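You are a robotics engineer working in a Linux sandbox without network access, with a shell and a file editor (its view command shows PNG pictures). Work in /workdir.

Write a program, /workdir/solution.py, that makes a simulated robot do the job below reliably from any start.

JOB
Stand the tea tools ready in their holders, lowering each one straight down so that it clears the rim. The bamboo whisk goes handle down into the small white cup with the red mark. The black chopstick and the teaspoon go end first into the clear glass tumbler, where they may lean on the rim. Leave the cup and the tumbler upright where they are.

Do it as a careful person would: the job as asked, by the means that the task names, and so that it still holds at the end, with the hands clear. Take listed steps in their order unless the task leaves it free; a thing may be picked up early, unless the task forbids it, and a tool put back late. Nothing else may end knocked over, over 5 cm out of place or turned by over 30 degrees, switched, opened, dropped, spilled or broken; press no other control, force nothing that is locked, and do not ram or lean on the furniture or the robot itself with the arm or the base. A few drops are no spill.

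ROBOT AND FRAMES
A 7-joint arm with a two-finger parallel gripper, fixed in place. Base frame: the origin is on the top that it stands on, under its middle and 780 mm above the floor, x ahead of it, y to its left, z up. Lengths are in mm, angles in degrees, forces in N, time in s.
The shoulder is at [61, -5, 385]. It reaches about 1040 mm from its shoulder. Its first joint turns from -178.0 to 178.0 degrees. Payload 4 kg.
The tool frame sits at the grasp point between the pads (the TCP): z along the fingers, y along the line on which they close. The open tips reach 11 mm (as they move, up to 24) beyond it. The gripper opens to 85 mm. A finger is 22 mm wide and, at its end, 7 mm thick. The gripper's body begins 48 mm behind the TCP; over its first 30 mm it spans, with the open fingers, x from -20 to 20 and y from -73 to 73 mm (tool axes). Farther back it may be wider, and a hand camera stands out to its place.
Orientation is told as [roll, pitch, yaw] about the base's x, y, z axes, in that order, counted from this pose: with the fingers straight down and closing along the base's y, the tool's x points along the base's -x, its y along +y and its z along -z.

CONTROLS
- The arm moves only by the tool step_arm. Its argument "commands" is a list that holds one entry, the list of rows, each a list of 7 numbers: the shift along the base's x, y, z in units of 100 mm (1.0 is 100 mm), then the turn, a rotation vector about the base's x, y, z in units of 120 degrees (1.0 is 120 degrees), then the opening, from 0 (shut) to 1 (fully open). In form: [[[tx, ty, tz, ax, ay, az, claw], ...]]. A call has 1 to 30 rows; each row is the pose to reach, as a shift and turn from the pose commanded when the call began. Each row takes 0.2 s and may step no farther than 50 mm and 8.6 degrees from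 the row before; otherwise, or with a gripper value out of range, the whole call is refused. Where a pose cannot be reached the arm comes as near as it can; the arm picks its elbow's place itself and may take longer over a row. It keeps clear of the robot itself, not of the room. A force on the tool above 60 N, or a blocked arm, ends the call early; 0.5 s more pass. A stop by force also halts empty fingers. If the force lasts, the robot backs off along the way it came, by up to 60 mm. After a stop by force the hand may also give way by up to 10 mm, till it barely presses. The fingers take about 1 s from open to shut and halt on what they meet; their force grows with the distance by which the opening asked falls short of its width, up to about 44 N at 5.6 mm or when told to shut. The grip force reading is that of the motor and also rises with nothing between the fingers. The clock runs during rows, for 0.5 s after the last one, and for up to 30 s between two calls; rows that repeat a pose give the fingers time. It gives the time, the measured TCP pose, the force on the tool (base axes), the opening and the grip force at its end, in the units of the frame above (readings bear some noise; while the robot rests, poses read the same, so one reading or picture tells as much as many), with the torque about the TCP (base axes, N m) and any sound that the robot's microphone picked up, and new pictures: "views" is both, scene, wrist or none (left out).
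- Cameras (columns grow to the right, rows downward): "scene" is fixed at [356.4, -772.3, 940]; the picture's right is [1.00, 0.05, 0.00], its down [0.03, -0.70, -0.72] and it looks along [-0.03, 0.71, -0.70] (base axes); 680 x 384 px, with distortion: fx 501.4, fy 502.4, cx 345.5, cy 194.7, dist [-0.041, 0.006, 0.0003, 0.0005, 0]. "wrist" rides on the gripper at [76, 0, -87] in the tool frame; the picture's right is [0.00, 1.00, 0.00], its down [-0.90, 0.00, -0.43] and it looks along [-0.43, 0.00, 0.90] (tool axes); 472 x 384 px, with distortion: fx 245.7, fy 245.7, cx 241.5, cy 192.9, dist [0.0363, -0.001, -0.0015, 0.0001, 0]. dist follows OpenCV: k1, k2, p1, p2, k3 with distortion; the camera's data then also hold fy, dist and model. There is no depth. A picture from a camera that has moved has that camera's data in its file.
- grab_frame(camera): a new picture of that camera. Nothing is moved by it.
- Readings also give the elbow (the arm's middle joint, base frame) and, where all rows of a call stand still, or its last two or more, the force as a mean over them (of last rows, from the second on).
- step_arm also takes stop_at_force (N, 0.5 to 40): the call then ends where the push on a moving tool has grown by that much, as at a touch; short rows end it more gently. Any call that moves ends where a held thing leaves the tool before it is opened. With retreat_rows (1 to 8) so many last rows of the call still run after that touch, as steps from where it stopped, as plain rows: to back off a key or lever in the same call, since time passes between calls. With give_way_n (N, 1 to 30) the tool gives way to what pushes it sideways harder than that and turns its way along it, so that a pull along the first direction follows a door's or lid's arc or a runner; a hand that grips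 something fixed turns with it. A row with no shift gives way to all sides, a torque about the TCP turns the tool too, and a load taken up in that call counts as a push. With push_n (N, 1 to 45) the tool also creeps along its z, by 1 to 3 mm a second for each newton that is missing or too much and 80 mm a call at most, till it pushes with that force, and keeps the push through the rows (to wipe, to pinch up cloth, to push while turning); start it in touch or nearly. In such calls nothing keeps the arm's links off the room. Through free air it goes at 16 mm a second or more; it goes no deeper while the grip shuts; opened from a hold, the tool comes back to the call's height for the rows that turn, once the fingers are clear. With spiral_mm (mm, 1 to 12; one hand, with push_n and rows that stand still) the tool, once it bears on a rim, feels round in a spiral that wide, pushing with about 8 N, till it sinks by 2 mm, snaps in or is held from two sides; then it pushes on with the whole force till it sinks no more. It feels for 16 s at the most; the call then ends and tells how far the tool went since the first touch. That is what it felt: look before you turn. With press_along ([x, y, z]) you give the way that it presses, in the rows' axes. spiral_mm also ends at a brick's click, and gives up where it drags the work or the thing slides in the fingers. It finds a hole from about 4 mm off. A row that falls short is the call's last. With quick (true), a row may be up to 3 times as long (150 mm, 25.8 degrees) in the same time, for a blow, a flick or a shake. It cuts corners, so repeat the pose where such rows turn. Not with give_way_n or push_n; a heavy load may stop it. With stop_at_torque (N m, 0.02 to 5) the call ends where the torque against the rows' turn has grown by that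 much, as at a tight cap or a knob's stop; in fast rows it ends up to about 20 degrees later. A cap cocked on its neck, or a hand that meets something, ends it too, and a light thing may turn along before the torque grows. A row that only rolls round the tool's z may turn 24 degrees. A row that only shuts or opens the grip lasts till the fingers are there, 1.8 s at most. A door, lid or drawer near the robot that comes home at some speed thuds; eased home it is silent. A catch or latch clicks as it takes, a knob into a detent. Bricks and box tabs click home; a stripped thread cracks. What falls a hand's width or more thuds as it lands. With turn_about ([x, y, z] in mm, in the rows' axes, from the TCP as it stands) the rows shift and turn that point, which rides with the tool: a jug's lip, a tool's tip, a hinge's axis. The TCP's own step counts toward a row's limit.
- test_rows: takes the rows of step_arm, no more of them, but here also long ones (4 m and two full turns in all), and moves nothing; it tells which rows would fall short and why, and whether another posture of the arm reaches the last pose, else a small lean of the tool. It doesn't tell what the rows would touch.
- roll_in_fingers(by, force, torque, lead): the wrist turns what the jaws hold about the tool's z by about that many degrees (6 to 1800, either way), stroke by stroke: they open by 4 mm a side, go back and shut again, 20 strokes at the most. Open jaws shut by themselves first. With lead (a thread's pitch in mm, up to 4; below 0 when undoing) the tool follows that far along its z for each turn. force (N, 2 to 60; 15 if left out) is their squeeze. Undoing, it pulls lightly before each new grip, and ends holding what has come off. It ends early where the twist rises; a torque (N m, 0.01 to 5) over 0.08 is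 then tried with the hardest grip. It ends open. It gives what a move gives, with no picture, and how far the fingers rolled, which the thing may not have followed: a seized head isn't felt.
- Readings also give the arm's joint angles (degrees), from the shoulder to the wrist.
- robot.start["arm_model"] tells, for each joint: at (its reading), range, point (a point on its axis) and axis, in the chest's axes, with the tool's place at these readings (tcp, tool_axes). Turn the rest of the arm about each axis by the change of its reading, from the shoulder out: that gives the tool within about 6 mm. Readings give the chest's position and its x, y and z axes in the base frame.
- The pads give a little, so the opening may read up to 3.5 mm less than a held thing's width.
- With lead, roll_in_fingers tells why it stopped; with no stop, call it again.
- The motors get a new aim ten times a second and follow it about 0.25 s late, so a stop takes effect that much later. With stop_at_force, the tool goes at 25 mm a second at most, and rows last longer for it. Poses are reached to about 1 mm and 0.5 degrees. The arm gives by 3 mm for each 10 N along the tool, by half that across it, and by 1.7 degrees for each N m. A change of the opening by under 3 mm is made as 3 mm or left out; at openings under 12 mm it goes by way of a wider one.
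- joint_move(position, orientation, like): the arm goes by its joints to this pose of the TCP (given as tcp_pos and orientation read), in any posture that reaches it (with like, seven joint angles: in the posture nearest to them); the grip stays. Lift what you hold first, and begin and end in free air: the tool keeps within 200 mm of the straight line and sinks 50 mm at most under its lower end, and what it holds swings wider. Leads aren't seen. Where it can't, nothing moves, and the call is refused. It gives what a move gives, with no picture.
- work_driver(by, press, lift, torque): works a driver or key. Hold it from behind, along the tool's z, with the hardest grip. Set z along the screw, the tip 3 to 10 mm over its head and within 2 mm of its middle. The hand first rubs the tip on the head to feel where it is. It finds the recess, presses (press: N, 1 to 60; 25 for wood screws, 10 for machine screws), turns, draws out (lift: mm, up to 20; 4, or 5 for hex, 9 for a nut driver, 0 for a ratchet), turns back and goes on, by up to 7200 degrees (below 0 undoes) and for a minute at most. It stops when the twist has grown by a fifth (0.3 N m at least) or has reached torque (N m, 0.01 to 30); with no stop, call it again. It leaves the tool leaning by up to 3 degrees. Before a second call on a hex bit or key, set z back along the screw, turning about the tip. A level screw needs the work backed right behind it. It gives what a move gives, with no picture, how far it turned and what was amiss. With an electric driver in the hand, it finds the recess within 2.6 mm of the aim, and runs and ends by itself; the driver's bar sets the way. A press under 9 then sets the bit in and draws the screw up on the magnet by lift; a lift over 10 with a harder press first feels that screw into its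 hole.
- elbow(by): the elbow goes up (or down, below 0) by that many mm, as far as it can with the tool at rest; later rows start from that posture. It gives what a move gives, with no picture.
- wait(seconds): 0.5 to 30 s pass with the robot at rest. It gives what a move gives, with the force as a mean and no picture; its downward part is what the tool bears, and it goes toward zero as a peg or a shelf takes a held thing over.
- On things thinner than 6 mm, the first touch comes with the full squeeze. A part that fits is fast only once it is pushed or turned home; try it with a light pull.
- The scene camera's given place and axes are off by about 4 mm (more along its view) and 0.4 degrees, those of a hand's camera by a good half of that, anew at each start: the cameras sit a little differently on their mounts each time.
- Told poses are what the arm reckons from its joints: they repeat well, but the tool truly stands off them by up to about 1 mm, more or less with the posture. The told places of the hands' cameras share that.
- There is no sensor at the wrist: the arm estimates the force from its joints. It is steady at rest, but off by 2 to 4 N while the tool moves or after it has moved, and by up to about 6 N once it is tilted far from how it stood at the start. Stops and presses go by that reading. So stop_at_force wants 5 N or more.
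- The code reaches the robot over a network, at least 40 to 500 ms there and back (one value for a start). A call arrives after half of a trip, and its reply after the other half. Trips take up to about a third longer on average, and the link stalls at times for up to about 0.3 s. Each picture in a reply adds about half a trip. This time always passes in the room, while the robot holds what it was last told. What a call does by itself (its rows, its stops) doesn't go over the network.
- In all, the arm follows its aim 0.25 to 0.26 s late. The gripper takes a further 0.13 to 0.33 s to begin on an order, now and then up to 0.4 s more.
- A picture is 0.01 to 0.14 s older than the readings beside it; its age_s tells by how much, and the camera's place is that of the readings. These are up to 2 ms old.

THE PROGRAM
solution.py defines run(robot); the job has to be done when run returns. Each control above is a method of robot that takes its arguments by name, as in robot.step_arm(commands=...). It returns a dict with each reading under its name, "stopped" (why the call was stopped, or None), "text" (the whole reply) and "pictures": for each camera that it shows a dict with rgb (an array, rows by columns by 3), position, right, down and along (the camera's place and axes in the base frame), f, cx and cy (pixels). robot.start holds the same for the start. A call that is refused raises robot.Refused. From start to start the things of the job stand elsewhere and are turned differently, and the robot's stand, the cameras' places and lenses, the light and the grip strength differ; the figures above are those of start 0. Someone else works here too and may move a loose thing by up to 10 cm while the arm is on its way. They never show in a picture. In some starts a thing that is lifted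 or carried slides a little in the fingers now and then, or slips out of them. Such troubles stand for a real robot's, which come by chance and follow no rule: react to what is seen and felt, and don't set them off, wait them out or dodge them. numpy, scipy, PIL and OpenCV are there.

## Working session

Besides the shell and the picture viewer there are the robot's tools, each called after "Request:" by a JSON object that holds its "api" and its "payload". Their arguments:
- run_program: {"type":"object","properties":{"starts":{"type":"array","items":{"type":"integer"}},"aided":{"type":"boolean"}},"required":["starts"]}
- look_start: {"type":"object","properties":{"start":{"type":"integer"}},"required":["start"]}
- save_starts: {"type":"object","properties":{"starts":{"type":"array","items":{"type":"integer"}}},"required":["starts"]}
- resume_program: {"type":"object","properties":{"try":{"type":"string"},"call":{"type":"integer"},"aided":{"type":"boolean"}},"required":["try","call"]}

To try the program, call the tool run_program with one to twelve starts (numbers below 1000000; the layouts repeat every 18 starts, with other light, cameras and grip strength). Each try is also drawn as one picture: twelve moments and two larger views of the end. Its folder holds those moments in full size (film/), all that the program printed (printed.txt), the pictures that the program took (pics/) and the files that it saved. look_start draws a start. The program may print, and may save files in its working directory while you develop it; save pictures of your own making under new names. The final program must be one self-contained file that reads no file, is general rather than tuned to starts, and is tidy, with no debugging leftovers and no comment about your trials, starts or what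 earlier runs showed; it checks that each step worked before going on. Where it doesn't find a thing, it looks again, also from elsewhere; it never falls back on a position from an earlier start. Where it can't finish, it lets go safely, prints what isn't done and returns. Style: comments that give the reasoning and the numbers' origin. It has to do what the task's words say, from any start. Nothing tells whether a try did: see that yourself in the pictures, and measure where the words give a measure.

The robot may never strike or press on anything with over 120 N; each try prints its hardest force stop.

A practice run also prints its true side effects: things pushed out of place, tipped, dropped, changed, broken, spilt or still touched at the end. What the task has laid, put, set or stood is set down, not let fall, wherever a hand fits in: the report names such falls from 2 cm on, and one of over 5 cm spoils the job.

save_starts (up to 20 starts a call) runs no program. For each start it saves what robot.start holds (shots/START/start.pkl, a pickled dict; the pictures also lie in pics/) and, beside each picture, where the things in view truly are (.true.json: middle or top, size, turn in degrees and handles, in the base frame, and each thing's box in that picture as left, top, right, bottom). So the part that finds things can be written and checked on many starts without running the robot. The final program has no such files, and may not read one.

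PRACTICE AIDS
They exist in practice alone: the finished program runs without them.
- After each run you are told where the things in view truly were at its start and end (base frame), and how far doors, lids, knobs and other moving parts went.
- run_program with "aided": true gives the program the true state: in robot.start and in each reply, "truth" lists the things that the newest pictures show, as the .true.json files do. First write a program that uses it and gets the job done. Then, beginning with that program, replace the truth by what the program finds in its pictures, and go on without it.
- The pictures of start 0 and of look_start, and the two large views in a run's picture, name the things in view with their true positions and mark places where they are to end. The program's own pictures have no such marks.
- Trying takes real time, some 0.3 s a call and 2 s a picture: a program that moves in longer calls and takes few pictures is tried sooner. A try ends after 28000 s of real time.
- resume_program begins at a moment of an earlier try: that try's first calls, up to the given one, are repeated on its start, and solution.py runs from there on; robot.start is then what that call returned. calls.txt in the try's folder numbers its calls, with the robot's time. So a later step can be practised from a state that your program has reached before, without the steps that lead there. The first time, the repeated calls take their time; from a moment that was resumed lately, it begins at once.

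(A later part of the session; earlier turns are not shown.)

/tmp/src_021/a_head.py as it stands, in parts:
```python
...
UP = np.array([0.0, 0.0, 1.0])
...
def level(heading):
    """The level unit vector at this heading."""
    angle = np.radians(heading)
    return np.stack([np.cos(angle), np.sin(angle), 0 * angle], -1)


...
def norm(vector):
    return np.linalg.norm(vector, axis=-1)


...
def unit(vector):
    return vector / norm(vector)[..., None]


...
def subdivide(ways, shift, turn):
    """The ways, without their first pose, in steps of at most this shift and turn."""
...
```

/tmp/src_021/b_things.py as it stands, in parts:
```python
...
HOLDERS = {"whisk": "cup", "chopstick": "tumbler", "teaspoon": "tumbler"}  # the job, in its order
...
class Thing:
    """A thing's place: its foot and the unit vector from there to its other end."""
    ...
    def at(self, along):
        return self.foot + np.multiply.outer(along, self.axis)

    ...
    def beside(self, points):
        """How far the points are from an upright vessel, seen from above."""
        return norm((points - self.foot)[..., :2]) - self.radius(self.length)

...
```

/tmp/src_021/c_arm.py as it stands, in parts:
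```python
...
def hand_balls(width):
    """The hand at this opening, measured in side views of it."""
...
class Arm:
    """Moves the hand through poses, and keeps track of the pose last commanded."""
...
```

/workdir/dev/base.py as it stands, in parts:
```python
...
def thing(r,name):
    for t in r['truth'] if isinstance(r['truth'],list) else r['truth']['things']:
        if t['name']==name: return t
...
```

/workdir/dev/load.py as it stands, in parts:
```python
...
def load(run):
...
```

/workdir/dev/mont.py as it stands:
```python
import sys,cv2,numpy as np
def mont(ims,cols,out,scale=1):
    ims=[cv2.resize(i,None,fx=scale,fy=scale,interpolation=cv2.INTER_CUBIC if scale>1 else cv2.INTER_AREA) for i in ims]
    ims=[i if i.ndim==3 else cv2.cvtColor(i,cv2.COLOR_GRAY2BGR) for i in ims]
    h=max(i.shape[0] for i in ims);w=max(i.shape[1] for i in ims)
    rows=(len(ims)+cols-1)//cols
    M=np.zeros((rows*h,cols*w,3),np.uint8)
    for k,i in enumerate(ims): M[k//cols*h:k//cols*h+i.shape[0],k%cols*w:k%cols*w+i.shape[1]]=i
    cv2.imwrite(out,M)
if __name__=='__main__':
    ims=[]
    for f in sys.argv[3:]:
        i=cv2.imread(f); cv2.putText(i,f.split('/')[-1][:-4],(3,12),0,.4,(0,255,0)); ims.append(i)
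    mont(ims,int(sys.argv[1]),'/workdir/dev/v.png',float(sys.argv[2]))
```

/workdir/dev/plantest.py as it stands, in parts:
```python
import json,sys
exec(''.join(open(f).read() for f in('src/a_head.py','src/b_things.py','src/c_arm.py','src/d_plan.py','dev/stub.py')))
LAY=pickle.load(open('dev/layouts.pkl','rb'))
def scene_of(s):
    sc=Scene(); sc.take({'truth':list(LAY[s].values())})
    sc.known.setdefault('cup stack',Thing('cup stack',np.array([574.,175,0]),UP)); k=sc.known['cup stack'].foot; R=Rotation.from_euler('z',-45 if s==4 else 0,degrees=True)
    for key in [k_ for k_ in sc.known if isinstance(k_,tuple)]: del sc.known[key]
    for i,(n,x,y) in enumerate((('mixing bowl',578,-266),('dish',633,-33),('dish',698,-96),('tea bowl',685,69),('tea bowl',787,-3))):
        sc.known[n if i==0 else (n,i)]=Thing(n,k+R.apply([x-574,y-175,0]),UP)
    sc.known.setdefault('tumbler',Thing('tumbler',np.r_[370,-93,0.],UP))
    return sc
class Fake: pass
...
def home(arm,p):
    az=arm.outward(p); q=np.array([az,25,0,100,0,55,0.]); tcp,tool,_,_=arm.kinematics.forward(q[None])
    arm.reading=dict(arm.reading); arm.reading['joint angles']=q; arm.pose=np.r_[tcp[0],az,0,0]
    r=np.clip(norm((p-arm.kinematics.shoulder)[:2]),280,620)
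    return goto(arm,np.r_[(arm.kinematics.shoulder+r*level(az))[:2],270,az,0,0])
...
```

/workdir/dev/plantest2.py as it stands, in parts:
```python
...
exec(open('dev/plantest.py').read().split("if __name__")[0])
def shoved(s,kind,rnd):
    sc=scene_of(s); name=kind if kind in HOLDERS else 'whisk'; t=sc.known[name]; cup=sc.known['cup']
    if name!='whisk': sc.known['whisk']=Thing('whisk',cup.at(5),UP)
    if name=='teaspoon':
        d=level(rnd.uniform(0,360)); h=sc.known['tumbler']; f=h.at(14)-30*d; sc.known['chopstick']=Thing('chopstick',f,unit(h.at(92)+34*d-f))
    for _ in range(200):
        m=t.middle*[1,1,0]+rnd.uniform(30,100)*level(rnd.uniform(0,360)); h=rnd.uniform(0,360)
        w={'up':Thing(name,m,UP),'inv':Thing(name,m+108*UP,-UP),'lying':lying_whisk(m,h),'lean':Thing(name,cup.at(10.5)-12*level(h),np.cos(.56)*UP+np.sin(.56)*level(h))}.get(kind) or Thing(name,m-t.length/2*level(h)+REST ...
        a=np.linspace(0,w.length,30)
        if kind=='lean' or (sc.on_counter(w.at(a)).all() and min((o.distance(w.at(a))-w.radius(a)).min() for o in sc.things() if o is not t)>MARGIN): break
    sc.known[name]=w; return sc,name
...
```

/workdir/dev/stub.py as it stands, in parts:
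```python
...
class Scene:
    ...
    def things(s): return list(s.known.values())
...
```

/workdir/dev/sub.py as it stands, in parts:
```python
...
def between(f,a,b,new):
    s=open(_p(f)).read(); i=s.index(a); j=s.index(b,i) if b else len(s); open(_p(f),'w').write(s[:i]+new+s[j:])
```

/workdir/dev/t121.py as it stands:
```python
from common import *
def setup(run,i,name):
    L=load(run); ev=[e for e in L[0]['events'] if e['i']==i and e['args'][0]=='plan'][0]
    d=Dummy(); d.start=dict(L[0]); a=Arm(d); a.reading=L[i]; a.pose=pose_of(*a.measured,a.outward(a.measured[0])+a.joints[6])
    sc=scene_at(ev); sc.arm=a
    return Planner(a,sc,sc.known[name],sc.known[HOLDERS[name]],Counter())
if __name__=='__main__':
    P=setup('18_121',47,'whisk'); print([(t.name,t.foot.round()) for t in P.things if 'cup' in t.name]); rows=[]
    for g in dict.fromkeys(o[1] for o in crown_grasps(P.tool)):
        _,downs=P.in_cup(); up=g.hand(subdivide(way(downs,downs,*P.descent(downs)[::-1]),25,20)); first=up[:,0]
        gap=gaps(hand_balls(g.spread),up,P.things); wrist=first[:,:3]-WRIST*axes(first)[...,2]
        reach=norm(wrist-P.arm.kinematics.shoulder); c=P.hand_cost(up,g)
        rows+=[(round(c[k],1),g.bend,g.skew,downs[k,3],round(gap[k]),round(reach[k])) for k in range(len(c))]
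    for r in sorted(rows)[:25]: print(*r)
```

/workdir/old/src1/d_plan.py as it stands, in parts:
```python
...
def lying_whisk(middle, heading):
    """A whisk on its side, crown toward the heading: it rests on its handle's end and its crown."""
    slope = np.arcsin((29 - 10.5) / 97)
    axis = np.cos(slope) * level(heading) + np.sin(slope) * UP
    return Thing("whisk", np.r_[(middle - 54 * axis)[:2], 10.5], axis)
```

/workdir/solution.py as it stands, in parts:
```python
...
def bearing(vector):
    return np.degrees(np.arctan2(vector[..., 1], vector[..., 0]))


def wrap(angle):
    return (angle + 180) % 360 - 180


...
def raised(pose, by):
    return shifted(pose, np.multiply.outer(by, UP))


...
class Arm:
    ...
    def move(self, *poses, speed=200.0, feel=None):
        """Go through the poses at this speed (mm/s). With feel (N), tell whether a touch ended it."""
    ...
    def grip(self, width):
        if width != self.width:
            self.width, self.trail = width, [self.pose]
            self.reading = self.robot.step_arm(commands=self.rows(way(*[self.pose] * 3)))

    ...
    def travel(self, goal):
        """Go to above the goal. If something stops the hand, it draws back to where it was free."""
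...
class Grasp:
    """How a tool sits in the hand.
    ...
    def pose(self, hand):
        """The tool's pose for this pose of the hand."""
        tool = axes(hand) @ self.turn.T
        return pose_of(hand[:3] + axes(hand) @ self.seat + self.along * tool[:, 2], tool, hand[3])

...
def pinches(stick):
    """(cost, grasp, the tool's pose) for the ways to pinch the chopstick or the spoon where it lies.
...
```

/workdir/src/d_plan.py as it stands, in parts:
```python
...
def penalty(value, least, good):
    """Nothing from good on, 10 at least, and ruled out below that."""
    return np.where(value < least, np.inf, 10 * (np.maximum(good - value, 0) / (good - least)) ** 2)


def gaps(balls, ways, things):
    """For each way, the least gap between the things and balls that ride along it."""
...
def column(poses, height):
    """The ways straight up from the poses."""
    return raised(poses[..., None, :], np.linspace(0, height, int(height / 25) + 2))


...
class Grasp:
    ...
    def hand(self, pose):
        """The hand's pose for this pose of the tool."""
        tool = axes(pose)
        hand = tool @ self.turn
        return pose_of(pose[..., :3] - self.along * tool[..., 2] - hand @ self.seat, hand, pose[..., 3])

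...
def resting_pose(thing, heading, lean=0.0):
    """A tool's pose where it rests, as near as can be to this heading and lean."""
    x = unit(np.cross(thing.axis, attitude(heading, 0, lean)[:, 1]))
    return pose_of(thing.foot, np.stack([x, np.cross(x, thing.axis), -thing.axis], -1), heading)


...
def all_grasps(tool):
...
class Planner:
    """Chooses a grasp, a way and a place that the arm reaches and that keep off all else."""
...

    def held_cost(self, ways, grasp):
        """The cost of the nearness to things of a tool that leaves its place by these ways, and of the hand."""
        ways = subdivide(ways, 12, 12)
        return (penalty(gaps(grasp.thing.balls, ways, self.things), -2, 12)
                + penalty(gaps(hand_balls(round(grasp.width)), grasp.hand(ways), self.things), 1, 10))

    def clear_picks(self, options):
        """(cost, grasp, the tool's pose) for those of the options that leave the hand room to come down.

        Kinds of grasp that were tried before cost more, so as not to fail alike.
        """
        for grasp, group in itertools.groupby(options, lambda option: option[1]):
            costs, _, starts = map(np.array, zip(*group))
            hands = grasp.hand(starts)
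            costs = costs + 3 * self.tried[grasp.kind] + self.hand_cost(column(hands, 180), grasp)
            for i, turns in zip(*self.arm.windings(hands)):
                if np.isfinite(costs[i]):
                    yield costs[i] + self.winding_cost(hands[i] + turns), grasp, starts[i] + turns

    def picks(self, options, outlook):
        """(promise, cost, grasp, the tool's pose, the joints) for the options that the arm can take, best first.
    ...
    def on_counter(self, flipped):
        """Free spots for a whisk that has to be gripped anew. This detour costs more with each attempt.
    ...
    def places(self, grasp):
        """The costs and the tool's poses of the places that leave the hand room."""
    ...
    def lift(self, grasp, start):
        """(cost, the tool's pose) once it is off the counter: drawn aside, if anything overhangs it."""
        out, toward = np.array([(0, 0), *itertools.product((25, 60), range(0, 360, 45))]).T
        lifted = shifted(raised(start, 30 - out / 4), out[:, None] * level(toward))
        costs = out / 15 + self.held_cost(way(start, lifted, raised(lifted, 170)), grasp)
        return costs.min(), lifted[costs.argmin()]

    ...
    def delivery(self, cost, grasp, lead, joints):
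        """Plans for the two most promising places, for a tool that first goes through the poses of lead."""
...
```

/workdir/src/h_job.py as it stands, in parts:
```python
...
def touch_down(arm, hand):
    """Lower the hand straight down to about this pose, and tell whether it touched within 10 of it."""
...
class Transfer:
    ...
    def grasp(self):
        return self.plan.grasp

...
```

View /workdir/dev/v.png

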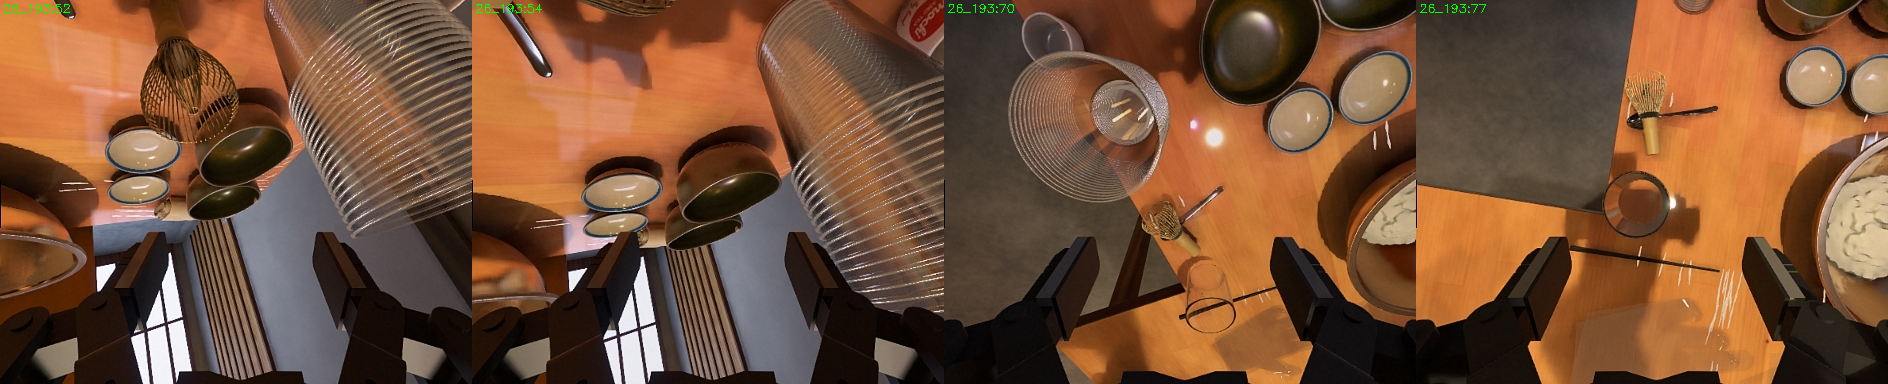

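```bash
cd /workdir; export OMP_NUM_THREADS=1 OPENBLAS_NUM_THREADS=1; sed -i "s/ and e\['args'\]\[0\]=='plan'\]\[0\]/][-1]/" dev/t121.py; cat dev/common.py; cat > dev/t151.py <<'E'
from t121 import *
P=setup('26_193',78,'whisk'); print(P.tool)
def show(P,n=14):
    cp=list(P.clear_picks(all_grasps(P.tool))); print(len(cp),'clear picks')
    pk=P.picks(all_grasps(P.tool), lambda g:P.places(g)[0].min()); print(len(pk))
    for pr,c,g,st,j in pk[:n]:
        lc,l=P.lift(g,st); print(round(pr,1),round(c,1),g.thing.flipped,g.bend,g.skew,g.hand(st).round(),'lift',round(lc,1),[round(p.cost,1) for p in P.delivery(c,g,[st,l],j)], [(t.name,gaps(g.thing.balls,st[None],[t]).round()) for t in P.things if gaps(g.thing.balls,st[None],[t])<10])
show(P)
E
cd dev; python3 t151.py
```

```text
import sys,time,glob,os; sys.path.insert(0,'/workdir/dev')
from load import *
from mont import mont
exec(''.join(open(f).read() for f in sorted(glob.glob('/workdir/src/[a-h]_*.py'))))
NAMES={'bamboo whisk':'whisk','teaspoon':'teaspoon','chopstick':'chopstick','small cup':'cup','sake cup':'cup','tumbler':'tumbler','plastic cup':'cup stack','steel mixing bowl':'mixing bowl','tea bowl':'tea bowl','small dish':'dish'}
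def view_of(r,cam='wrist'):
    R=Rotation.from_euler('xyz',r['orientation'],degrees=True).as_matrix()*[-1,1,-1]
    b=hand_balls(round(r['opening'])); b=b[b[:,2]>-80]
    v=View(pic(r,cam)); c=level(np.arange(0,360,30))@v.axes.T
    return v.without(r['tcp_pos']+R@x[:3]+(x[3]+3)*c for x in b)
def groups(L):
    out=[]
    for r in L[1:]:
        if 'wrist' not in r['pictures']: continue
        if out and out[-1][0]==r['tag'] and (r['tag']=='survey' or len(out[-1][1])<3): out[-1][1].append(r)
        else: out.append((r['tag'],[r]))
    return out
def truth(r,name):
    for t in r['truth']:
        if NAMES.get(t['name'])==name and ('centre' in t or name in('cup','tumbler')): return t
def fixed(L):
    d={}
    for r in L:
        for n in('cup','tumbler','cup stack','mixing bowl'):
            t=truth(r,n) if 'truth' in r else None
            if t and n not in d: d[n]=[np.r_[t.get('centre',t.get('top'))[:2],0]]; yaw=t['yaw'] if n=='cup stack' else locals().get('yaw')
    R=Rotation.from_euler('z',yaw+135,degrees=True); k=d['cup stack'][0]
    for n,l in (('mixing bowl',[(578,-266)]),('dish',[(633,-33),(698,-96)]),('tea bowl',[(685,69),(787,-3)])): d[n]=[k+R.apply([x-574,y-175,0]) for x,y in l]
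    return d
def runs(*ns): return [f"{int(os.path.basename(d)[:3])}_{d.split('start')[1]}" for n in ns for d in sorted(glob.glob(f'/workdir/runs/{n:03d}_*'))]
class Dummy: pass
def scene_at(ev):
    sc=Scene(None); sc.inland+=100; sc.known={k:Thing(*t) for k,t in ev['known'].items()}; sc.obstacles=[Thing(*t) for t in ev['obstacles']]; return sc
def views_at(L,ev,n=3):
    prev=max([e['i'] for e in L[0]['events'] if e['i']<ev['i'] and e['args'][0] in('look','survey','close')]+[0])
    rs=[r for r in L[prev+1:ev['i']+1] if 'wrist' in r['pictures']][-n:]; V=[view_of(r) for r in rs]
    for v in V: v.remount(ev['mount'])
    return rs,V
def fmt(a): return f"<{a.middle[0]:.0f},{a.middle[1]:.0f},{a.middle[2]:.0f} t{np.degrees(np.arccos(np.clip(a.axis[2],-1,1))):.0f} h{bearing(-a.axis):.0f}>"
Thing(name='whisk', foot=array([527.09450837, 154.36191885,  10.5       ]), axis=array([0.46978382, 0.8618389 , 0.1911462 ]), flipped=False)
100 clear picks
85
14.8 9.1 False -70 9 [ 572.  237.   34. -110.    9.    2.] lift inf [np.float64(32.5), np.float64(36.0)] [('teaspoon', np.float64(-11.0))]
15.2 9.5 False -70 0 [ 572.  237.   34. -120.    9.    8.] lift inf [np.float64(32.4), np.float64(36.0)] [('teaspoon', np.float64(-11.0))]
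15.2 9.6 False -70 0 [ 572.  237.   34. -119.    9.   -0.] lift inf [np.float64(32.9), np.float64(35.6)] [('teaspoon', np.float64(-11.0))]
15.6 10.7 False -70 -9 [ 572.  237.   34. -129.    8.    6.] lift inf [np.float64(33.6), np.float64(36.8)] [('teaspoon', np.float64(-11.0))]
16.9 12.0 False -70 17 [ 572.  237.   34. -102.    9.    3.] lift inf [np.float64(35.3), np.float64(39.8)] [('teaspoon', np.float64(-11.0))]
17.1 11.4 False -70 9 [ 571.  237.   34. -111.   10.    9.] lift inf [np.float64(34.2), np.float64(39.0)] [('teaspoon', np.float64(-11.0))]
17.6 14.2 False -70 -17 [ 572.  237.   34. -137.    7.    4.] lift inf [np.float64(37.0), np.float64(39.2)] [('teaspoon', np.float64(-11.0))]
18.5 13.7 False -70 -9 [ 572.  237.   34. -127.    9.   -2.] lift inf [np.float64(37.0), np.float64(38.7)] [('teaspoon', np.float64(-11.0))]
20.2 15.3 False -70 -9 [ 571.  237.   33. -131.    6.   13.] lift inf [np.float64(38.4), np.float64(41.7)] [('teaspoon', np.float64(-11.0))]
20.2 15.3 False -70 17 [ 571.  237.   33. -103.   12.   11.] lift inf [np.float64(38.6), np.float64(41.8)] [('teaspoon', np.float64(-11.0))]
20.2 15.1 False 70 -9 [572. 237.  34.  70.  -9.  -2.] lift inf [np.float64(37.6), np.float64(37.7)] [('teaspoon', np.float64(-11.0))]
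20.5 15.4 False 70 0 [572. 237.  34.  60.  -9.  -8.] lift inf [np.float64(37.8), np.float64(37.7)] [('teaspoon', np.float64(-11.0))]
20.6 16.3 False 80 9 [572. 236.  34.  53.   1.   2.] lift inf [np.float64(39.0)] [('teaspoon', np.float64(-11.0))]
20.7 15.8 False -70 17 [ 572.  237.   34. -100.    7.   -4.] lift inf [np.float64(38.8), np.float64(42.1)] [('teaspoon', np.float64(-11.0))]
```

```bash
cd /workdir; export OMP_NUM_THREADS=1 OPENBLAS_NUM_THREADS=1; cat > dev/shoves.py <<'E'
import glob,re,numpy as np
for f in sorted(glob.glob('/workdir/runs/*/notes.txt')):
    first={}; done=set()
    for l in open(f):
        for n,x,y,z,t,h in re.findall(r'<(\w+) (-?\d+),(-?\d+),(-?\d+) t(\d+) h(-?\d+)>',l):
            if ' held ' in l: continue
            p=np.array([int(x),int(y)])
            if n not in first: first[n]=(p,h); continue
            if ' look ' in l and n not in done and np.linalg.norm(p-first[n][0])>12:
                print(f.split('/')[3].replace('_start','_'),n,first[n][0],'->',p,round(np.linalg.norm(p-first[n][0])),'t',t,'h',first[n][1],h); done.add(n)
            if ' look ' in l and n in('whisk','chops','teasp'): cur=n
        if ' grip ' in l: done.add(cur)
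E
python3 dev/shoves.py; cat dev/pt3.sh dev/plantest3.py
```

```text
010_54 chops [375   6] -> [421  24] 49 t 90 h -135 -136
010_56 tumbl [ 374 -126] -> [ 392 -126] 18 t 0 h -180 -180
010_56 teasp [373   5] -> [459 -29] 92 t 90 h -137 170
010_59 teasp [375 -27] -> [ 426 -113] 100 t 90 h -137 -44
015_46 whisk [503  70] -> [474  44] 39 t 180 h -180 -180
016_103 chops [421  35] -> [471  -1] 62 t 90 h -45 -45
017_104 whisk [500  79] -> [492 119] 41 t 180 h -180 -180
017_106 whisk [504  98] -> [526  91] 23 t 79 h -180 157
017_110 whisk [514  68] -> [398  65] 116 t 79 h -180 -163
018_113 whisk [475  95] -> [437  47] 61 t 180 h -180 -180
018_115 whisk [527 107] -> [566  98] 40 t 79 h -180 168
020_130 chops [ 134 -212] -> [ 120 -240] 31 t 90 h 78 78
020_134 whisk [498 102] -> [435  10] 112 t 79 h -180 -109
020_138 whisk [519  37] -> [529   4] 34 t 79 h -180 104
022_650003 whisk [478  96] -> [444  77] 39 t 79 h -180 44
026_183 whisk [497  46] -> [518  53] 22 t 79 h -180 -113
026_193 whisk [675 216] -> [552 201] 124 t 79 h -180 -120
026_200 whisk [513  66] -> [538  -6] 76 t 180 h -180 -180
026_208 whisk [504  69] -> [463 -37] 114 t 79 h -180 -100
cd /workdir; export OMP_NUM_THREADS=1 OPENBLAS_NUM_THREADS=1
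python3 dev/plantest3.py "range(0,9)" $1 $2 > dev/o1.txt 2>&1 &  python3 dev/plantest3.py "range(9,18)" $1 $2 > dev/o2.txt 2>&1; wait; cat dev/o1.txt dev/o2.txt | awk '{s=$1; $1=""; $NF=""; a[s]=a[s] $0 "|"} END{for(i=0;i<18;i++) print i,a[i]}'; grep -A12 Traceback dev/o[12].txt
"""whole whisk job on paper, with perception noise: plantest3.py layouts kinds n"""
import sys
exec(open('dev/plantest2.py').read().split("if __name__=='__main__':\n  for kind")[0])
VERB=len(sys.argv)>4
def info(sc):
    w=sc.known['whisk']; a=np.linspace(0,w.length,30); near=sorted(((o.distance(w.at(a))-w.radius(a)).min().round(),o.name) for o in sc.things() if o is not w)[:2]
    return f"({w.middle[0]:.0f},{w.middle[1]:.0f} h{bearing(w.axis):.0f} "+' '.join(f'{n}{d:.0f}' for d,n in near)+')'
def job(s,kind,rnd):
    sc=scene_of(s) if kind=='same' else shoved(s,kind,rnd)[0]; common=np.r_[rnd.normal(2.5,3,2),0]; true=dict(sc.known); tried=Counter(); costs=[]
    r=Fake(); r.start=pickle.load(open(f'shots/0/start.pkl','rb')); arm=Arm(r)
    for n in range(1,6):
        sc.known={k:replace(t,foot=t.foot+common+np.r_[rnd.normal(0,1.8,2),0]) for k,t in true.items()}
        tool=sc.known['whisk']; home(arm,tool.middle)
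        try: p=Planner(arm,sc,tool,sc.known['cup'],tried).plan()
        except Setback: return 'X'+''.join(costs)+info(sc)
        if VERB: print('   ',info(sc),round(p.cost),p.grasp.thing.flipped,p.grasp.bend)
        tried[p.grasp.kind]+=1
        if norm(p.down[:2]-sc.known['cup'].foot[:2])<1: return ''.join(costs)+f"{p.cost:.0f}"+(f"/o{10*np.mean(~sc.on_counter(p.route[:,:3])):.0f}" if s==13 else '')
        w=p.grasp.held(p.grasp.hand(p.down)); true['whisk']=replace(w,foot=w.foot-common); costs.append('l' if p.grasp.thing.flipped else 'u')
    return 'X'+''.join(costs)
for s in eval(sys.argv[1]):
  for kind in sys.argv[2].split(','):
    t0=time.time(); print(s,kind,*[job(s,kind,np.random.default_rng(100*s+i)) for i in ([int(sys.argv[4])] if VERB else range(int(sys.argv[3])))],f"{(time.time()-t0)/int(sys.argv[3]):.1f}s",flush=True)
```

```bash
cd /workdir; export OMP_NUM_THREADS=1 OPENBLAS_NUM_THREADS=1; cat > /tmp/ed.py <<'E'
import sys; sys.path.insert(0,'dev'); from sub import *
f='src/d_plan.py'
between(f,'    def held_cost(self','    def clear_picks(','''    def held_cost(self, ways, grasp):
        """The cost of the nearness to things of a tool that leaves its place by these ways, and of the hand.

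        Where the tool rests on or against a thing, their shapes may overlap. That much does not count.
        """
        start, ways, balls = ways[0, :1], subdivide(ways, 12, 12), grasp.thing.balls
        gap = np.min([gaps(balls, ways, [thing]) - min(gaps(balls, start, [thing]), 0) for thing in self.things], 0)
        hand_gap = gaps(hand_balls(round(grasp.width)), grasp.hand(ways), self.things)
        return penalty(gap, -2, 12) + penalty(hand_gap, 1, 10)

''')
s=open('dev/plantest2.py').read()
s=s.replace('''def shoved(s,kind,rnd):
''','''def rolled(s,kind,rnd):
    sc=scene_of(s); t=sc.known['whisk']; a=np.linspace(0,108,30); vs=[o for o in sc.things() if o.name not in HOLDERS]
    while True:
        m=t.middle*[1,1,0]+rnd.uniform(20,130)*level(rnd.uniform(0,360)); w=lying_whisk(m,rnd.uniform(0,360)) if kind=='roll' else Thing('whisk',m+108*UP,-UP)
        for _ in range(25):
            g=[gaps(w.balls,resting_pose(w,0)[None],[o]) for o in vs]
            if min(g)>=0: break
            w=replace(w,foot=w.foot+2*unit((w.middle-vs[np.argmin(g)].foot)*[1,1,0]))
        if min(g)>=0 and sc.on_counter(w.at([0,95]),0).all() and min(o.beside(w.middle) for o in vs)>-20: sc.known['whisk']=w; return sc,'whisk'
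def shoved(s,kind,rnd):
    if kind in('roll','flip'): return rolled(s,kind,rnd)
''')
open('dev/plantest2.py','w').write(s)
E
python3 /tmp/ed.py; (cd dev; python3 t151.py | head -6); time sh dev/pt3.sh roll 8
```

```text
Thing(name='whisk', foot=array([527.09450837, 154.36191885,  10.5       ]), axis=array([0.46978382, 0.8618389 , 0.1911462 ]), flipped=False)
100 clear picks
85
14.8 9.1 False -70 9 [ 572.  237.   34. -110.    9.    2.] lift 2.7 [np.float64(32.5), np.float64(36.0)] [('teaspoon', np.float64(-11.0))]
15.2 9.5 False -70 0 [ 572.  237.   34. -120.    9.    8.] lift 2.7 [np.float64(32.4), np.float64(36.0)] [('teaspoon', np.float64(-11.0))]
15.2 9.6 False -70 0 [ 572.  237.   34. -119.    9.   -0.] lift 2.7 [np.float64(32.9), np.float64(35.6)] [('teaspoon', np.float64(-11.0))]
0  roll 31 33 9 5 12 13 l6 14 |
1  roll 7 13 11 l7 13 l5 l6 19 |
2  roll 20 29 8 l10 10 l11 27 8 |
3  roll 28 13 18 15 10 46 24 24 |
4  roll 29 16 14 10 16 l8 l11 26 |
5  roll 7 20 16 11 15 13 17 16 |
6  roll 9 30 11 14 13 7 37 17 |
7  roll l15 X(623,120 h-75 tea bowl-2 dish-1) 16 16 14 14 16 24 |
8  roll 29 l15 35 12 12 l15 28 17 |
9  roll l11 X(591,76 h127 cup stack5 tea bowl15) 14 13 16 16 l10 37 |
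10  roll 22 l17 13 20 l17 u3 14 15 |
11  roll 11 23 19 9 11 14 l8 9 |
12  roll 15 l12 37 38 34 X(596,84 h-84 cup stack-4 tea bowl1) 10 35 |
13  roll u23/o0 l27/o4 u21/o0 X(745,267 h32 cup stack-3 tea bowl3) 32/o1 u17/o0 u23/o0 u22/o0 |
14  roll l10 16 27 l11 32 l10 43 44 |
15  roll 14 12 16 16 44 l10 19 21 |
16  roll l10 11 11 17 15 21 24 14 |
17  roll 13 14 37 12 29 29 14 16 |
real	3m7.190s
user	5m47.006s
sys	0m1.678s
```

```bash
cd /workdir; export OMP_NUM_THREADS=1 OPENBLAS_NUM_THREADS=1; cat > dev/t152.py <<'E'
exec(open('dev/plantest.py').read().split("if __name__")[0])
r=Fake(); r.start=pickle.load(open(f'shots/0/start.pkl','rb')); arm=Arm(r)
for s,x,y,h in ((7,623,120,-75),(9,591,76,127),(12,596,84,-84),(13,745,267,32)):
    sc=scene_of(s); w=sc.known['whisk']=lying_whisk(np.array([x-2.5,y-2.5,0]),h); home(arm,w.middle); P=Planner(arm,sc,w,sc.known['cup'],Counter())
    cp=list(P.clear_picks(all_grasps(w))); pk=P.picks(all_grasps(w), lambda g:0); print(s,len(cp),len(pk))
    for pr,c,g,st,j in pk[:5]:
        lc,l=P.lift(g,st); print('  ',round(c,1),g.thing.flipped,g.bend,g.skew,g.hand(st).round(),'place',P.places(g)[0].min().round(),'lift',round(lc,1),[round(p.cost) for p in P.delivery(c,g,[st,l],j) if p.cost<1e9])
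    rows=[]
    for c,g,st in all_grasps(w):
        hd=g.hand(st); rows.append((gaps(hand_balls(g.spread),column(hd,180),P.things).round(),gaps(hand_balls(g.spread),hd[None],P.things).round(),g.thing.flipped,tuple(hd.round().tolist())))
    for k in (0,1): print('   best',*max(rows,key=lambda r:r[k]))
E
python3 dev/t152.py
```

```text
7 0 0
   best -2.0 -2.0 True (613.0, 133.0, 28.0, 108.0, 34.0, -14.0)
   best -2.0 -2.0 True (613.0, 133.0, 28.0, 108.0, 34.0, -14.0)
9 0 0
   best -6.0 -5.0 True (600.0, 52.0, 30.0, -56.0, 4.0, 14.0)
   best -15.0 8.0 False (562.0, 106.0, 24.0, 113.0, -164.0, 18.0)
12 0 0
   best -7.0 -7.0 False (597.0, 41.0, 34.0, 108.0, -4.0, -13.0)
   best -18.0 -4.0 False (596.0, 40.0, 24.0, -104.0, -155.0, -11.0)
13 0 0
   best -7.0 -7.0 False (780.0, 289.0, 27.0, 44.0, -106.0, 13.0)
   best -7.0 5.0 True (710.0, 248.0, 26.0, -151.0, -46.0, 14.0)
```

```bash
cd /workdir; for r in 185 210; do echo == $r; awk '/look teaspoon/{f=1} f' runs/026_start$r/notes.txt | grep -v -e "look tumbler" -e "look cup" -e "look whisk" -e "look chop" | cut -c1-150 | head -16; done; echo == 208; awk '/look teaspoon/{f=1} f' runs/026_start208/notes.txt | grep -v -e "look cup" -e "look whisk" -e "look chop" -e close | cut -c1-150 ; for r in 206 214; do echo == $r; sed -n 3,12p runs/026_start$r/notes.txt | grep -v -e "look cup" -e open| cut -c1-120; done
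```

```text
== 185
150 t287 look teaspoon 0.33 <teasp 425,-110,6 t90 h-45>
151 t290 plan DRAG cost 20.8 flip 0 along 20 hand [-45.   0.  -0.] to [495. -15.  24. -45.   0.  -0.] final [90.  0.]
155 t315 close 100 0.22 [0.8 0.8 0. ] 2.74 1.00
159 t322 touch -1.70 | w 44.4 F 1.5
161 t326 grip 28.00 | w 0.0 F 2.9
161 t326 SETBACK the fingers did not get a good hold of it
162 t328 open | w 44.0 F -0.3
176 t350 look teaspoon 0.32 <teasp 487,-99,6 t90 h-39>
177 t353 plan cost 10.6 flip 0 along 104 hand [-39.  10.  -0.] to [ 340. -179.  119. -120.  -80.   -0.] final [0. 0.]
181 t362 close 100 0.25 [0.3 0.3 0. ] -2.22 1.00
183 t363 close 45 0.20 [0.2 0.2 0. ] -1.06 1.00
185 t369 touch 0.15 | w 24.4 F 0.8
187 t372 grip 7.86 | w 2.8 F 5.8
191 t383 above | w 2.8 F -3.2
194 t392 touch 1.05 | w 2.8 F -1.3
196 t394 placed | w 2.8 F -3.5
== 210
154 t333 look teaspoon 0.33 <teasp 475,-110,6 t90 h-122>
154 t333 plan cost 9.9 flip 0 along 92 hand [-122.   40.   -0.] to [408. -40. 120. -90. -50.  -0.] final [0. 0.]
158 t344 close 100 0.35 [-0.2  0.1  0. ] 0.29 1.00
160 t346 close 45 0.43 [-0.2  0.1  0. ] -0.21 1.00
162 t352 touch 0.44 | w 23.9 F 3.2
164 t356 grip 7.21 | w 8.0 F 1.7
166 t358 SETBACK the move ended early (stopped in row 1: the held thing left 
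167 t360 open | w 23.9 F 0.2
185 t390 look teaspoon 0.36 <teasp 478,-103,6 t90 h-122>
185 t390 plan cost 8.3 flip 0 along 104 hand [-122.   30.   -0.] to [408. -41. 128. -90. -60.  -0.] final [10. -0.]
189 t402 close 100 0.28 [ 0.1 -0.1  0. ] -1.08 1.00
191 t404 close 45 0.29 [-0.1  0.   0. ] 0.42 1.00
193 t410 touch 0.62 | w 23.7 F 3.9
195 t414 grip 7.86 | w 2.4 F 12.8
198 t422 above | w 2.4 F -3.4
201 t432 touch 0.09 | w 2.4 F -2.3
== 208
243 t522 look teaspoon 0.38 <teasp 531,-8,6 t90 h45>
243 t522 plan cost 8.7 flip 0 along 104 hand [45. 10. -0.] to [ 380. -127.  119. -120.  -80.   -0.] final [0. 0.]
252 t547 touch -0.15 | w 24.4 F 0.6
254 t550 grip 7.86 | w 8.4 F -0.1
258 t564 above | w 8.4 F 0.9
261 t574 SETBACK there is nothing to set it on
268 t604 touch -0.40 | w 8.0 F 1.1
270 t607 open | w 23.6 F 0.7
281 t626 look tumbler 0.87 <tumbl 394,-102,46 t0 h-180>
289 t640 look teaspoon 0.42 <teasp 527,-12,6 t90 h45>
289 t640 plan DRAG cost 14.9 flip 0 along 32 hand [45. 20. -0.] to [560.  53.  26.  45.  20.  -0.] final [90.  0.]
297 t672 touch -1.61 | w 41.6 F 0.0
299 t675 grip 25.82 | w 28.4 F 2.3
301 t680 open | w 42.4 F -1.0
309 t696 look tumbler 0.89 <tumbl 394,-102,46 t0 h-180>
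316 t707 look teaspoon 0.40 <teasp 539,32,6 t90 h44>
316 t707 plan cost 7.5 flip 0 along 92 hand [44. 30.  0.] to [396. -99. 116.  60. -60.  -0.] final [0. 0.]
324 t728 touch 0.02 | w 24.4 F 0.7
326 t732 grip 7.21 | w 7.6 F 0.8
328 t735 SETBACK the move ended early (stopped in row 5: the held thing left 
329 t737 open | w 24.0 F -0.2
338 t753 look tumbler 0.89 <tumbl 394,-102,46 t0 h-180>
345 t764 look teaspoon 0.37 <teasp 533,8,6 t90 h67>
345 t764 plan cost 7.2 flip 0 along 92 hand [67. 40. -0.] to [ 395. -100.  120.   60.  -50.   -0.] final [0. 0.]
353 t788 touch -0.16 | w 23.6 F 2.1
355 t791 grip 7.21 | w 7.6 F 1.8
358 t800 above | w 7.6 F -1.4
361 t810 touch -4.23 | w 7.6 F -1.6
363 t813 placed | w 7.6 F -3.0
364 t814 open | w 24.0 F -2.1
374 t831 look tumbler 0.73 <tumbl 394,-102,46 t0 h-180>
380 t840 look teaspoon 0.11 <teasp 324,-233,6 t90 h36>
399 t877 look tumbler 0.76 <tumbl 394,-102,46 t0 h-180>
417 t916 look tumbler 0.73 <tumbl 394,-102,46 t0 h-180>
425 t926 look teaspoon 0.09 <teasp 331,-242,6 t90 h51>
== 206
47 t95 look whisk 0.45 <whisk 498,102,54 t0 h-180>
48 t101 plan cost 7.6 flip 0 along 95 hand [180. -10.  -0.] to [700. 261. 105. 120. -10.  -0.] final [0. 0.]
53 t112 close 100 0.12 [-0.7  1.2  0. ] 0 1.00
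55 t114 close 45 0.06 [-1.7  1.2  0. ] 0 1.00
55 t114 SETBACK it is no longer where it was
71 t139 look whisk 0.51 <whisk 497,102,54 t0 h-180>
71 t139 plan cost 6.9 flip 0 along 95 hand [-80. -30.  -0.] to [701. 258. 104. -75. -30.  -0.] final [0. 0.]
76 t156 close 100 0.79 [ 1.   0.8 -0. ] 0 1.00
== 214
47 t101 look whisk 0.29 <whisk 501,98,54 t0 h-180>
48 t107 plan cost 6.9 flip 0 along 95 hand [-100.  -10.   -0.] to [638. 301. 105. -65. -10.  -0.] final [0. 0.]
53 t119 close 100 0.05 [-2.8  4.9  0. ] 0 1.00
53 t119 SETBACK it is no longer where it was
68 t146 look whisk 0.30 <whisk 501,99,54 t0 h-180>
69 t151 plan cost 7.2 flip 0 along 95 hand [-100.  -20.   -0.] to [638. 300. 105. -75. -20.  -0.] final [0. 0.]
74 t164 close 100 0.28 [-0.5  2.7  0. ] 0 1.00
76 t166 close 45 0.41 [0.3 3.7 0. ] 0 1.00
```

```bash
cd /workdir; grep -n "plan" runs/026_start212/notes.txt | cut -c1-120; grep -n -m3 "" runs/026_start212/calls.txt; awk '$0 ~ /grab_frame/' runs/026_start212/calls.txt | sed -n 36,46p; cat > dev/exp_grip.py <<'E'

def LOG(*a): pass
def run(robot):
    arm=Arm(robot); rnd=np.random.default_rng(SEED); home=None; res={}
    arm.travel(np.array([474.,10,200,-66,0,0])+[0,0,0,360*round((arm.pose[3]+66)/360),0,0])
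    for k in range(N):
        cfg=CFG[k%len(CFG)]; along,tilt,ask,up=cfg
        tr=[t for t in robot.grab_frame(camera='wrist')['truth'] if t['name']=='teaspoon']
        if not tr: print('lost'); break
        t=tr[0]; ax=-level(t['yaw']+rnd.normal(0,1)); c=np.array(t['centre'],float)
        if t['tilt']>60: print('flipped at',k,t['tilt']); break
        sp=Thing('teaspoon',np.r_[(c-70*ax)[:2]+rnd.normal(0,1.2,2),6]+ax*rnd.normal(0,2.5),ax); home=home or sp
        if norm(sp.middle-home.middle)>50 or sp.axis@home.axis<.8: print('strayed',k); break
        g=next(g for _,g,_ in pinches(sp) if not g.thing.flipped and g.along==along and g.bend==tilt-90)
        hand=g.hand(resting_pose(sp,arm.pose[3]+wrap(bearing(-ax)-arm.pose[3]))); back=g.hand(resting_pose(home,arm.pose[3]+wrap(bearing(-home.axis)-arm.pose[3])))
        w=None; out=''
        try:
            arm.grip(g.spread); arm.move(raised(hand,40),raised(hand,10),speed=150); touch_down(arm,hand); z=arm.pose[2]
            if up: arm.move(raised(arm.pose,up),speed=10)
            arm.grip(ask); w=arm.reading['opening']; f=arm.reading['gripper_force']
            arm.move(raised(arm.pose,30),speed=60); arm.move(raised(back,40)+[0,0,0,0,-10,0],raised(back,30),speed=120); w2=arm.reading['opening']
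            arm.move(np.r_[back[:2],z+1,back[3:]],speed=60); out=f"{w:.1f}" if abs(w-w2)<.6 else f"{w:.1f}>{w2:.1f}"
        except Setback as e: out=f"{w}SLIP{str(e)[35:38]}"
        res.setdefault(cfg,[f"F{f:.0f}"]).append(out)
        arm.grip(g.spread); arm.move(raised(arm.pose,70),speed=150)
    for c,r in res.items(): print(c,*r)
E
(cat src/[a-d]_*.py | grep -v '^ *LOG('; sed -n '/^def touch_down/,/^def put_back/p' src/h_job.py | head -n -1; cat dev/exp_grip.py; echo "SEED=0; N=60; CFG=[(104,10,0,0),(104,10,6,0),(104,20,0,0),(104,20,6,0),(92,30,0,0),(92,30,5.5,0)]") > solution.py; python3 -m py_compile solution.py
```

```text
4:48 t109 plan cost 4.4 flip 0 along 95 hand [ 0.  0. -0.] to [672. 270. 105.   0.   0.  -0.] final [0. 0.]
19:100 t217 plan cost 2.4 flip 0 along 140 hand [-135.   20.   -0.] to [ 376. -182.  160. -120.  -70.   -0.] final [-0. 
32:149 t324 plan cost 8.1 flip 0 along 92 hand [-65.  30.  -0.] to [ 390. -157.  116. -120.  -60.   -0.] final [0. 0.]
1:1 1.3 s elbow
2:2 1.6 s test_rows
3:3 4.5 s step_arm
152 239.6 s grab_frame
155 241.6 s grab_frame
183 287.5 s grab_frame
186 290.6 s grab_frame
189 293.8 s grab_frame
192 296.4 s grab_frame
195 300.1 s grab_frame
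199 304.2 s grab_frame
202 308.6 s grab_frame
205 311.9 s grab_frame
208 315.4 s grab_frame
```

Request:
{"api": "resume_program", "payload": {"try": "026_start212", "call": 208, "aided": true}}

```text
start 212: the program ran to its end; ended at 1373 s after 983 calls; force stops 0; side effects: none; picture: runs/027_start212/film.png
truly, at the start (base frame, mm): bamboo whisk middle [499.0, 81.0, 54.0], turned -126.0 degrees; sake cup top [672.0, 269.0, 5.0], turned 163.0 degrees; teaspoon middle [474.0, -23.0, 7.0], turned -66.0 degrees; tumbler top [390.0, -153.0, 12.0], turned -132.0 degrees; chopstick middle [339.0, -28.0, 4.0], turned -135.0 degrees; steel mixing bowl middle [578.0, -266.0, 49.0], turned -135.0 degrees; tumbler middle [390.0, -153.0, 46.0], turned -132.0 degrees; small dish middle [633.0, -33.0, 12.0], turned -65.0 degrees; small dish middle [698.0, -96.0, 12.0], turned -135.0 degrees; plastic cup middle [574.0, 175.0, 146.0], turned -135.0 degrees; plastic glove middle [390.0, -473.0, 1.0], its own corners [[354.0, -334.0, 0.0], [237.0, -448.0, 1.0], [411.0, -614.0, 6.0], [544.0, -462.0, 6.0]], 100% lying open; plastic glove middle [383.0, -472.0, 0.0], its own corners [[289.0, -340.0, 0.0], [223.0, -484.0, 1.0], [421.0, -616.0, 0.0], [548.0, -442.0, 0.0]], 100% lying open; plastic cup middle [574.0, 175.0, 141.0], turned -135.0 degrees; plastic cup middle [574.0, 175.0, 136.0], turned -135.0 degrees; plastic cup middle [574.0, 175.0, 131.0], turned -135.0 degrees; plastic cup middle [574.0, 175.0, 126.0], turned -135.0 degrees
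truly, at the end (base frame, mm): bamboo whisk middle [670.0, 272.0, 59.0], turned -117.0 degrees; sake cup top [672.0, 269.0, 5.0], turned 163.0 degrees; teaspoon middle [466.0, -17.0, 7.0], turned -67.0 degrees; chopstick middle [354.0, -133.0, 102.0], turned -30.0 degrees; tumbler middle [390.0, -153.0, 46.0], turned -132.0 degrees; plastic cup middle [574.0, 175.0, 146.0], turned -135.0 degrees; plastic cup middle [574.0, 175.0, 141.0], turned -135.0 degrees; plastic cup middle [574.0, 175.0, 136.0], turned -135.0 degrees; plastic cup middle [574.0, 175.0, 131.0], turned -135.0 degrees; plastic cup middle [574.0, 175.0, 126.0], turned -135.0 degrees; plastic cup middle [574.0, 175.0, 121.0], turned -135.0 degrees; plastic cup middle [574.0, 175.0, 116.0], turned -135.0 degrees; plastic cup middle [574.0, 175.0, 111.0], turned -135.0 degrees; plastic cup middle [574.0, 175.0, 106.0], turned -135.0 degrees; plastic cup middle [574.0, 175.0, 101.0], turned -135.0 degrees; plastic cup middle [574.0, 175.0, 96.0], turned -135.0 degrees
truly, parts that move: kettle lid turns from 0 (shut) to 82 (open) degrees: -0 at the start, -0 to -0 on the way, -0 at the end; kettle switch turns from 0 (shut) to 14 (open) degrees: 0 at the start, 0 to 0 on the way, 0 at the end
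(104, 10, 0, 0) F31 8.8 8.4 8.4 8.4 8.4 8.4 8.4SLIPw 3 2.7SLIPw 3 2.3SLIPw 3 2.7SLIPw 3
(104, 10, 6, 0) F0 0.8>6.1 8.4 8.4 10.7>6.1 8.4 8.4 8.4 8.4 8.4SLIPw 3 8.4
(104, 20, 0, 0) F26 2.3 8.4>2.7 8.4 8.4 8.8 2.7 8.4SLIPw 3 8.4 2.3 8.4
(104, 20, 6, 0) F23 8.4 2.3 8.4SLIPw 3 8.4SLIPw 3 8.4 2.3 8.0 8.4 8.4 8.4
(92, 30, 0, 0) F30 8.0 8.0 8.0 8.0SLIPw 3 7.6 8.0 7.6 8.0 8.0 7.6
(92, 30, 5.5, 0) F24 8.0 8.4 8.0 8.0 8.0 8.0 7.6 7.6 8.0 7.6SLIPw 3
```

```bash
cd /workdir; python3 - <<'E'
s=open('dev/exp_grip.py').read()
s=s.replace("g=next(g for _,g,_ in pinches(sp) if not g.thing.flipped and g.along==along and g.bend==tilt-90)","an=np.radians(tilt); g=Grasp(sp,along,(0,0,24-(6-11*np.sin(an))/np.cos(an)),tilt-90)")
s=s.replace("arm.move(raised(arm.pose,30),speed=60); arm.move(raised(back,40)","ph='a'; arm.move(raised(arm.pose,30),speed=60); ph='b'; arm.move(raised(back,40)")
s=s.replace("arm.move(np.r_[back[:2],z+1,back[3:]],speed=60)","ph='c'; arm.move(np.r_[back[:2],z+3,back[3:]],speed=60)")
s=s.replace('SLIP{str(e)[35:38]}','X{ph}')
s=s.replace("arm.grip(ask); w=","arm.grip(ask); ask and arm.move(*[arm.pose]*5); w=")
open('dev/exp_grip.py','w').write(s)
open('dev/exp.sh','w').write('''cd /workdir; (cat src/[a-d]_*.py | grep -v '^ *LOG('; sed -n '/^def touch_down/,/^def put_back/p' src/h_job.py | head -n -1; cat dev/exp_grip.py; echo "$1") > solution.py; python3 -m py_compile solution.py\n''')
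E
sh dev/exp.sh "SEED=1; N=72; CFG=[(104,10,0,0),(104,10,0,-1.5),(98,10,0,0),(98,10,0,-1.5),(92,10,0,0),(104,10,6,-.5)]"
```

```text
(no output)
```

Request:
{"api": "resume_program", "payload": {"try": "026_start212", "call": 208, "aided": true}}

```text
start 212: the program ran to its end; ended at 1010 s after 669 calls; force stops 0; side effects: none; picture: runs/028_start212/film.png
truly, at the start (base frame, mm): bamboo whisk middle [499.0, 81.0, 54.0], turned -126.0 degrees; sake cup top [672.0, 269.0, 5.0], turned 163.0 degrees; teaspoon middle [474.0, -23.0, 7.0], turned -66.0 degrees; tumbler top [390.0, -153.0, 12.0], turned -132.0 degrees; chopstick middle [339.0, -28.0, 4.0], turned -135.0 degrees; steel mixing bowl middle [578.0, -266.0, 49.0], turned -135.0 degrees; tumbler middle [390.0, -153.0, 46.0], turned -132.0 degrees; small dish middle [633.0, -33.0, 12.0], turned -65.0 degrees; small dish middle [698.0, -96.0, 12.0], turned -135.0 degrees; plastic cup middle [574.0, 175.0, 146.0], turned -135.0 degrees; plastic glove middle [390.0, -473.0, 1.0], its own corners [[354.0, -334.0, 0.0], [237.0, -448.0, 1.0], [411.0, -614.0, 6.0], [544.0, -462.0, 6.0]], 100% lying open; plastic glove middle [383.0, -472.0, 0.0], its own corners [[289.0, -340.0, 0.0], [223.0, -484.0, 1.0], [421.0, -616.0, 0.0], [548.0, -442.0, 0.0]], 100% lying open; plastic cup middle [574.0, 175.0, 141.0], turned -135.0 degrees; plastic cup middle [574.0, 175.0, 136.0], turned -135.0 degrees; plastic cup middle [574.0, 175.0, 131.0], turned -135.0 degrees; plastic cup middle [574.0, 175.0, 126.0], turned -135.0 degrees
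truly, at the end (base frame, mm): bamboo whisk middle [670.0, 272.0, 59.0], turned -117.0 degrees; sake cup top [672.0, 269.0, 5.0], turned 163.0 degrees; teaspoon middle [397.0, -10.0, 8.0], turned -131.0 degrees; chopstick middle [354.0, -133.0, 102.0], turned -30.0 degrees; tumbler middle [390.0, -153.0, 46.0], turned -132.0 degrees; plastic cup middle [574.0, 175.0, 146.0], turned -135.0 degrees; plastic cup middle [574.0, 175.0, 141.0], turned -135.0 degrees; plastic cup middle [574.0, 175.0, 136.0], turned -135.0 degrees; plastic cup middle [574.0, 175.0, 131.0], turned -135.0 degrees; plastic cup middle [574.0, 175.0, 126.0], turned -135.0 degrees; plastic cup middle [574.0, 175.0, 121.0], turned -135.0 degrees; plastic cup middle [574.0, 175.0, 116.0], turned -135.0 degrees; plastic cup middle [574.0, 175.0, 111.0], turned -135.0 degrees; plastic cup middle [574.0, 175.0, 106.0], turned -135.0 degrees; plastic cup middle [574.0, 175.0, 101.0], turned -135.0 degrees; plastic cup middle [574.0, 175.0, 96.0], turned -135.0 degrees
flipped at 37 176
(104, 10, 0, 0) F31 8.4 8.4 8.4Xb 2.7 8.4 8.4 8.4Xb
(104, 10, 0, -1.5) F31 8.4>2.1 8.4 8.4 8.4 8.4>2.7 8.4
(98, 10, 0, 0) F31 8.4 8.4Xa 8.0 8.0 8.0 8.4
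(98, 10, 0, -1.5) F31 8.4 8.4 8.0 8.0 8.0 8.0
(92, 10, 0, 0) F31 7.6 7.6 8.0 8.0 7.6 7.6
(104, 10, 6, -0.5) F12 2.7 8.4Xa 2.7 8.4 8.4 8.4
```

```bash
cd /workdir; sed -i "s/f=arm.reading\['gripper_force'\]/f=arm.reading['contact_force'][2]/" dev/exp_grip.py; sh dev/exp.sh "SEED=2; N=120; CFG=[(97,10,0,0),(97,10,0,-1.3),(97,20,0,0),(97,20,0,-1.3),(92,40,0,0),(92,40,0,-1.3)]"
```

```text
(no output)
```

Request:
{"api": "resume_program", "payload": {"try": "026_start212", "call": 208, "aided": true}}

```text
start 212: the program ran to its end; ended at 776 s after 433 calls; force stops 0; side effects: none; picture: runs/029_start212/film.png
truly, at the start (base frame, mm): bamboo whisk middle [499.0, 81.0, 54.0], turned -126.0 degrees; sake cup top [672.0, 269.0, 5.0], turned 163.0 degrees; teaspoon middle [474.0, -23.0, 7.0], turned -66.0 degrees; tumbler top [390.0, -153.0, 12.0], turned -132.0 degrees; chopstick middle [339.0, -28.0, 4.0], turned -135.0 degrees; steel mixing bowl middle [578.0, -266.0, 49.0], turned -135.0 degrees; tumbler middle [390.0, -153.0, 46.0], turned -132.0 degrees; small dish middle [633.0, -33.0, 12.0], turned -65.0 degrees; small dish middle [698.0, -96.0, 12.0], turned -135.0 degrees; plastic cup middle [574.0, 175.0, 146.0], turned -135.0 degrees; plastic glove middle [390.0, -473.0, 1.0], its own corners [[354.0, -334.0, 0.0], [237.0, -448.0, 1.0], [411.0, -614.0, 6.0], [544.0, -462.0, 6.0]], 100% lying open; plastic glove middle [383.0, -472.0, 0.0], its own corners [[289.0, -340.0, 0.0], [223.0, -484.0, 1.0], [421.0, -616.0, 0.0], [548.0, -442.0, 0.0]], 100% lying open; plastic cup middle [574.0, 175.0, 141.0], turned -135.0 degrees; plastic cup middle [574.0, 175.0, 136.0], turned -135.0 degrees; plastic cup middle [574.0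, 175.0, 131.0], turned -135.0 degrees; plastic cup middle [574.0, 175.0, 126.0], turned -135.0 degrees
truly, at the end (base frame, mm): bamboo whisk middle [670.0, 272.0, 59.0], turned -117.0 degrees; sake cup top [672.0, 269.0, 5.0], turned 163.0 degrees; teaspoon middle [446.0, -29.0, 8.0], turned -71.0 degrees; chopstick middle [354.0, -133.0, 102.0], turned -30.0 degrees; tumbler middle [390.0, -153.0, 46.0], turned -132.0 degrees; small dish middle [633.0, -33.0, 12.0], turned -65.0 degrees; plastic cup middle [574.0, 175.0, 146.0], turned -135.0 degrees; plastic cup middle [574.0, 175.0, 141.0], turned -135.0 degrees; plastic cup middle [574.0, 175.0, 136.0], turned -135.0 degrees; plastic cup middle [574.0, 175.0, 131.0], turned -135.0 degrees; plastic cup middle [574.0, 175.0, 126.0], turned -135.0 degrees; plastic cup middle [574.0, 175.0, 121.0], turned -135.0 degrees; plastic cup middle [574.0, 175.0, 116.0], turned -135.0 degrees; plastic cup middle [574.0, 175.0, 111.0], turned -135.0 degrees; plastic cup middle [574.0, 175.0, 106.0], turned -135.0 degrees; plastic cup middle [574.0, 175.0, 101.0], turned -135.0 degrees
flipped at 25 176
(97, 10, 0, 0) F0 7.6 8.0Xa 8.0 8.0 8.0Xb
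(97, 10, 0, -1.3) F3 8.4Xa 8.4 8.4 8.0
(97, 20, 0, 0) F2 8.0Xa 8.4 8.0 8.4
(97, 20, 0, -1.3) F3 8.4 8.0 8.0 8.0
(92, 40, 0, 0) F-0 7.6 7.6Xa 7.6 8.0
(92, 40, 0, -1.3) F2 8.0 8.0Xb 8.0 8.0
```

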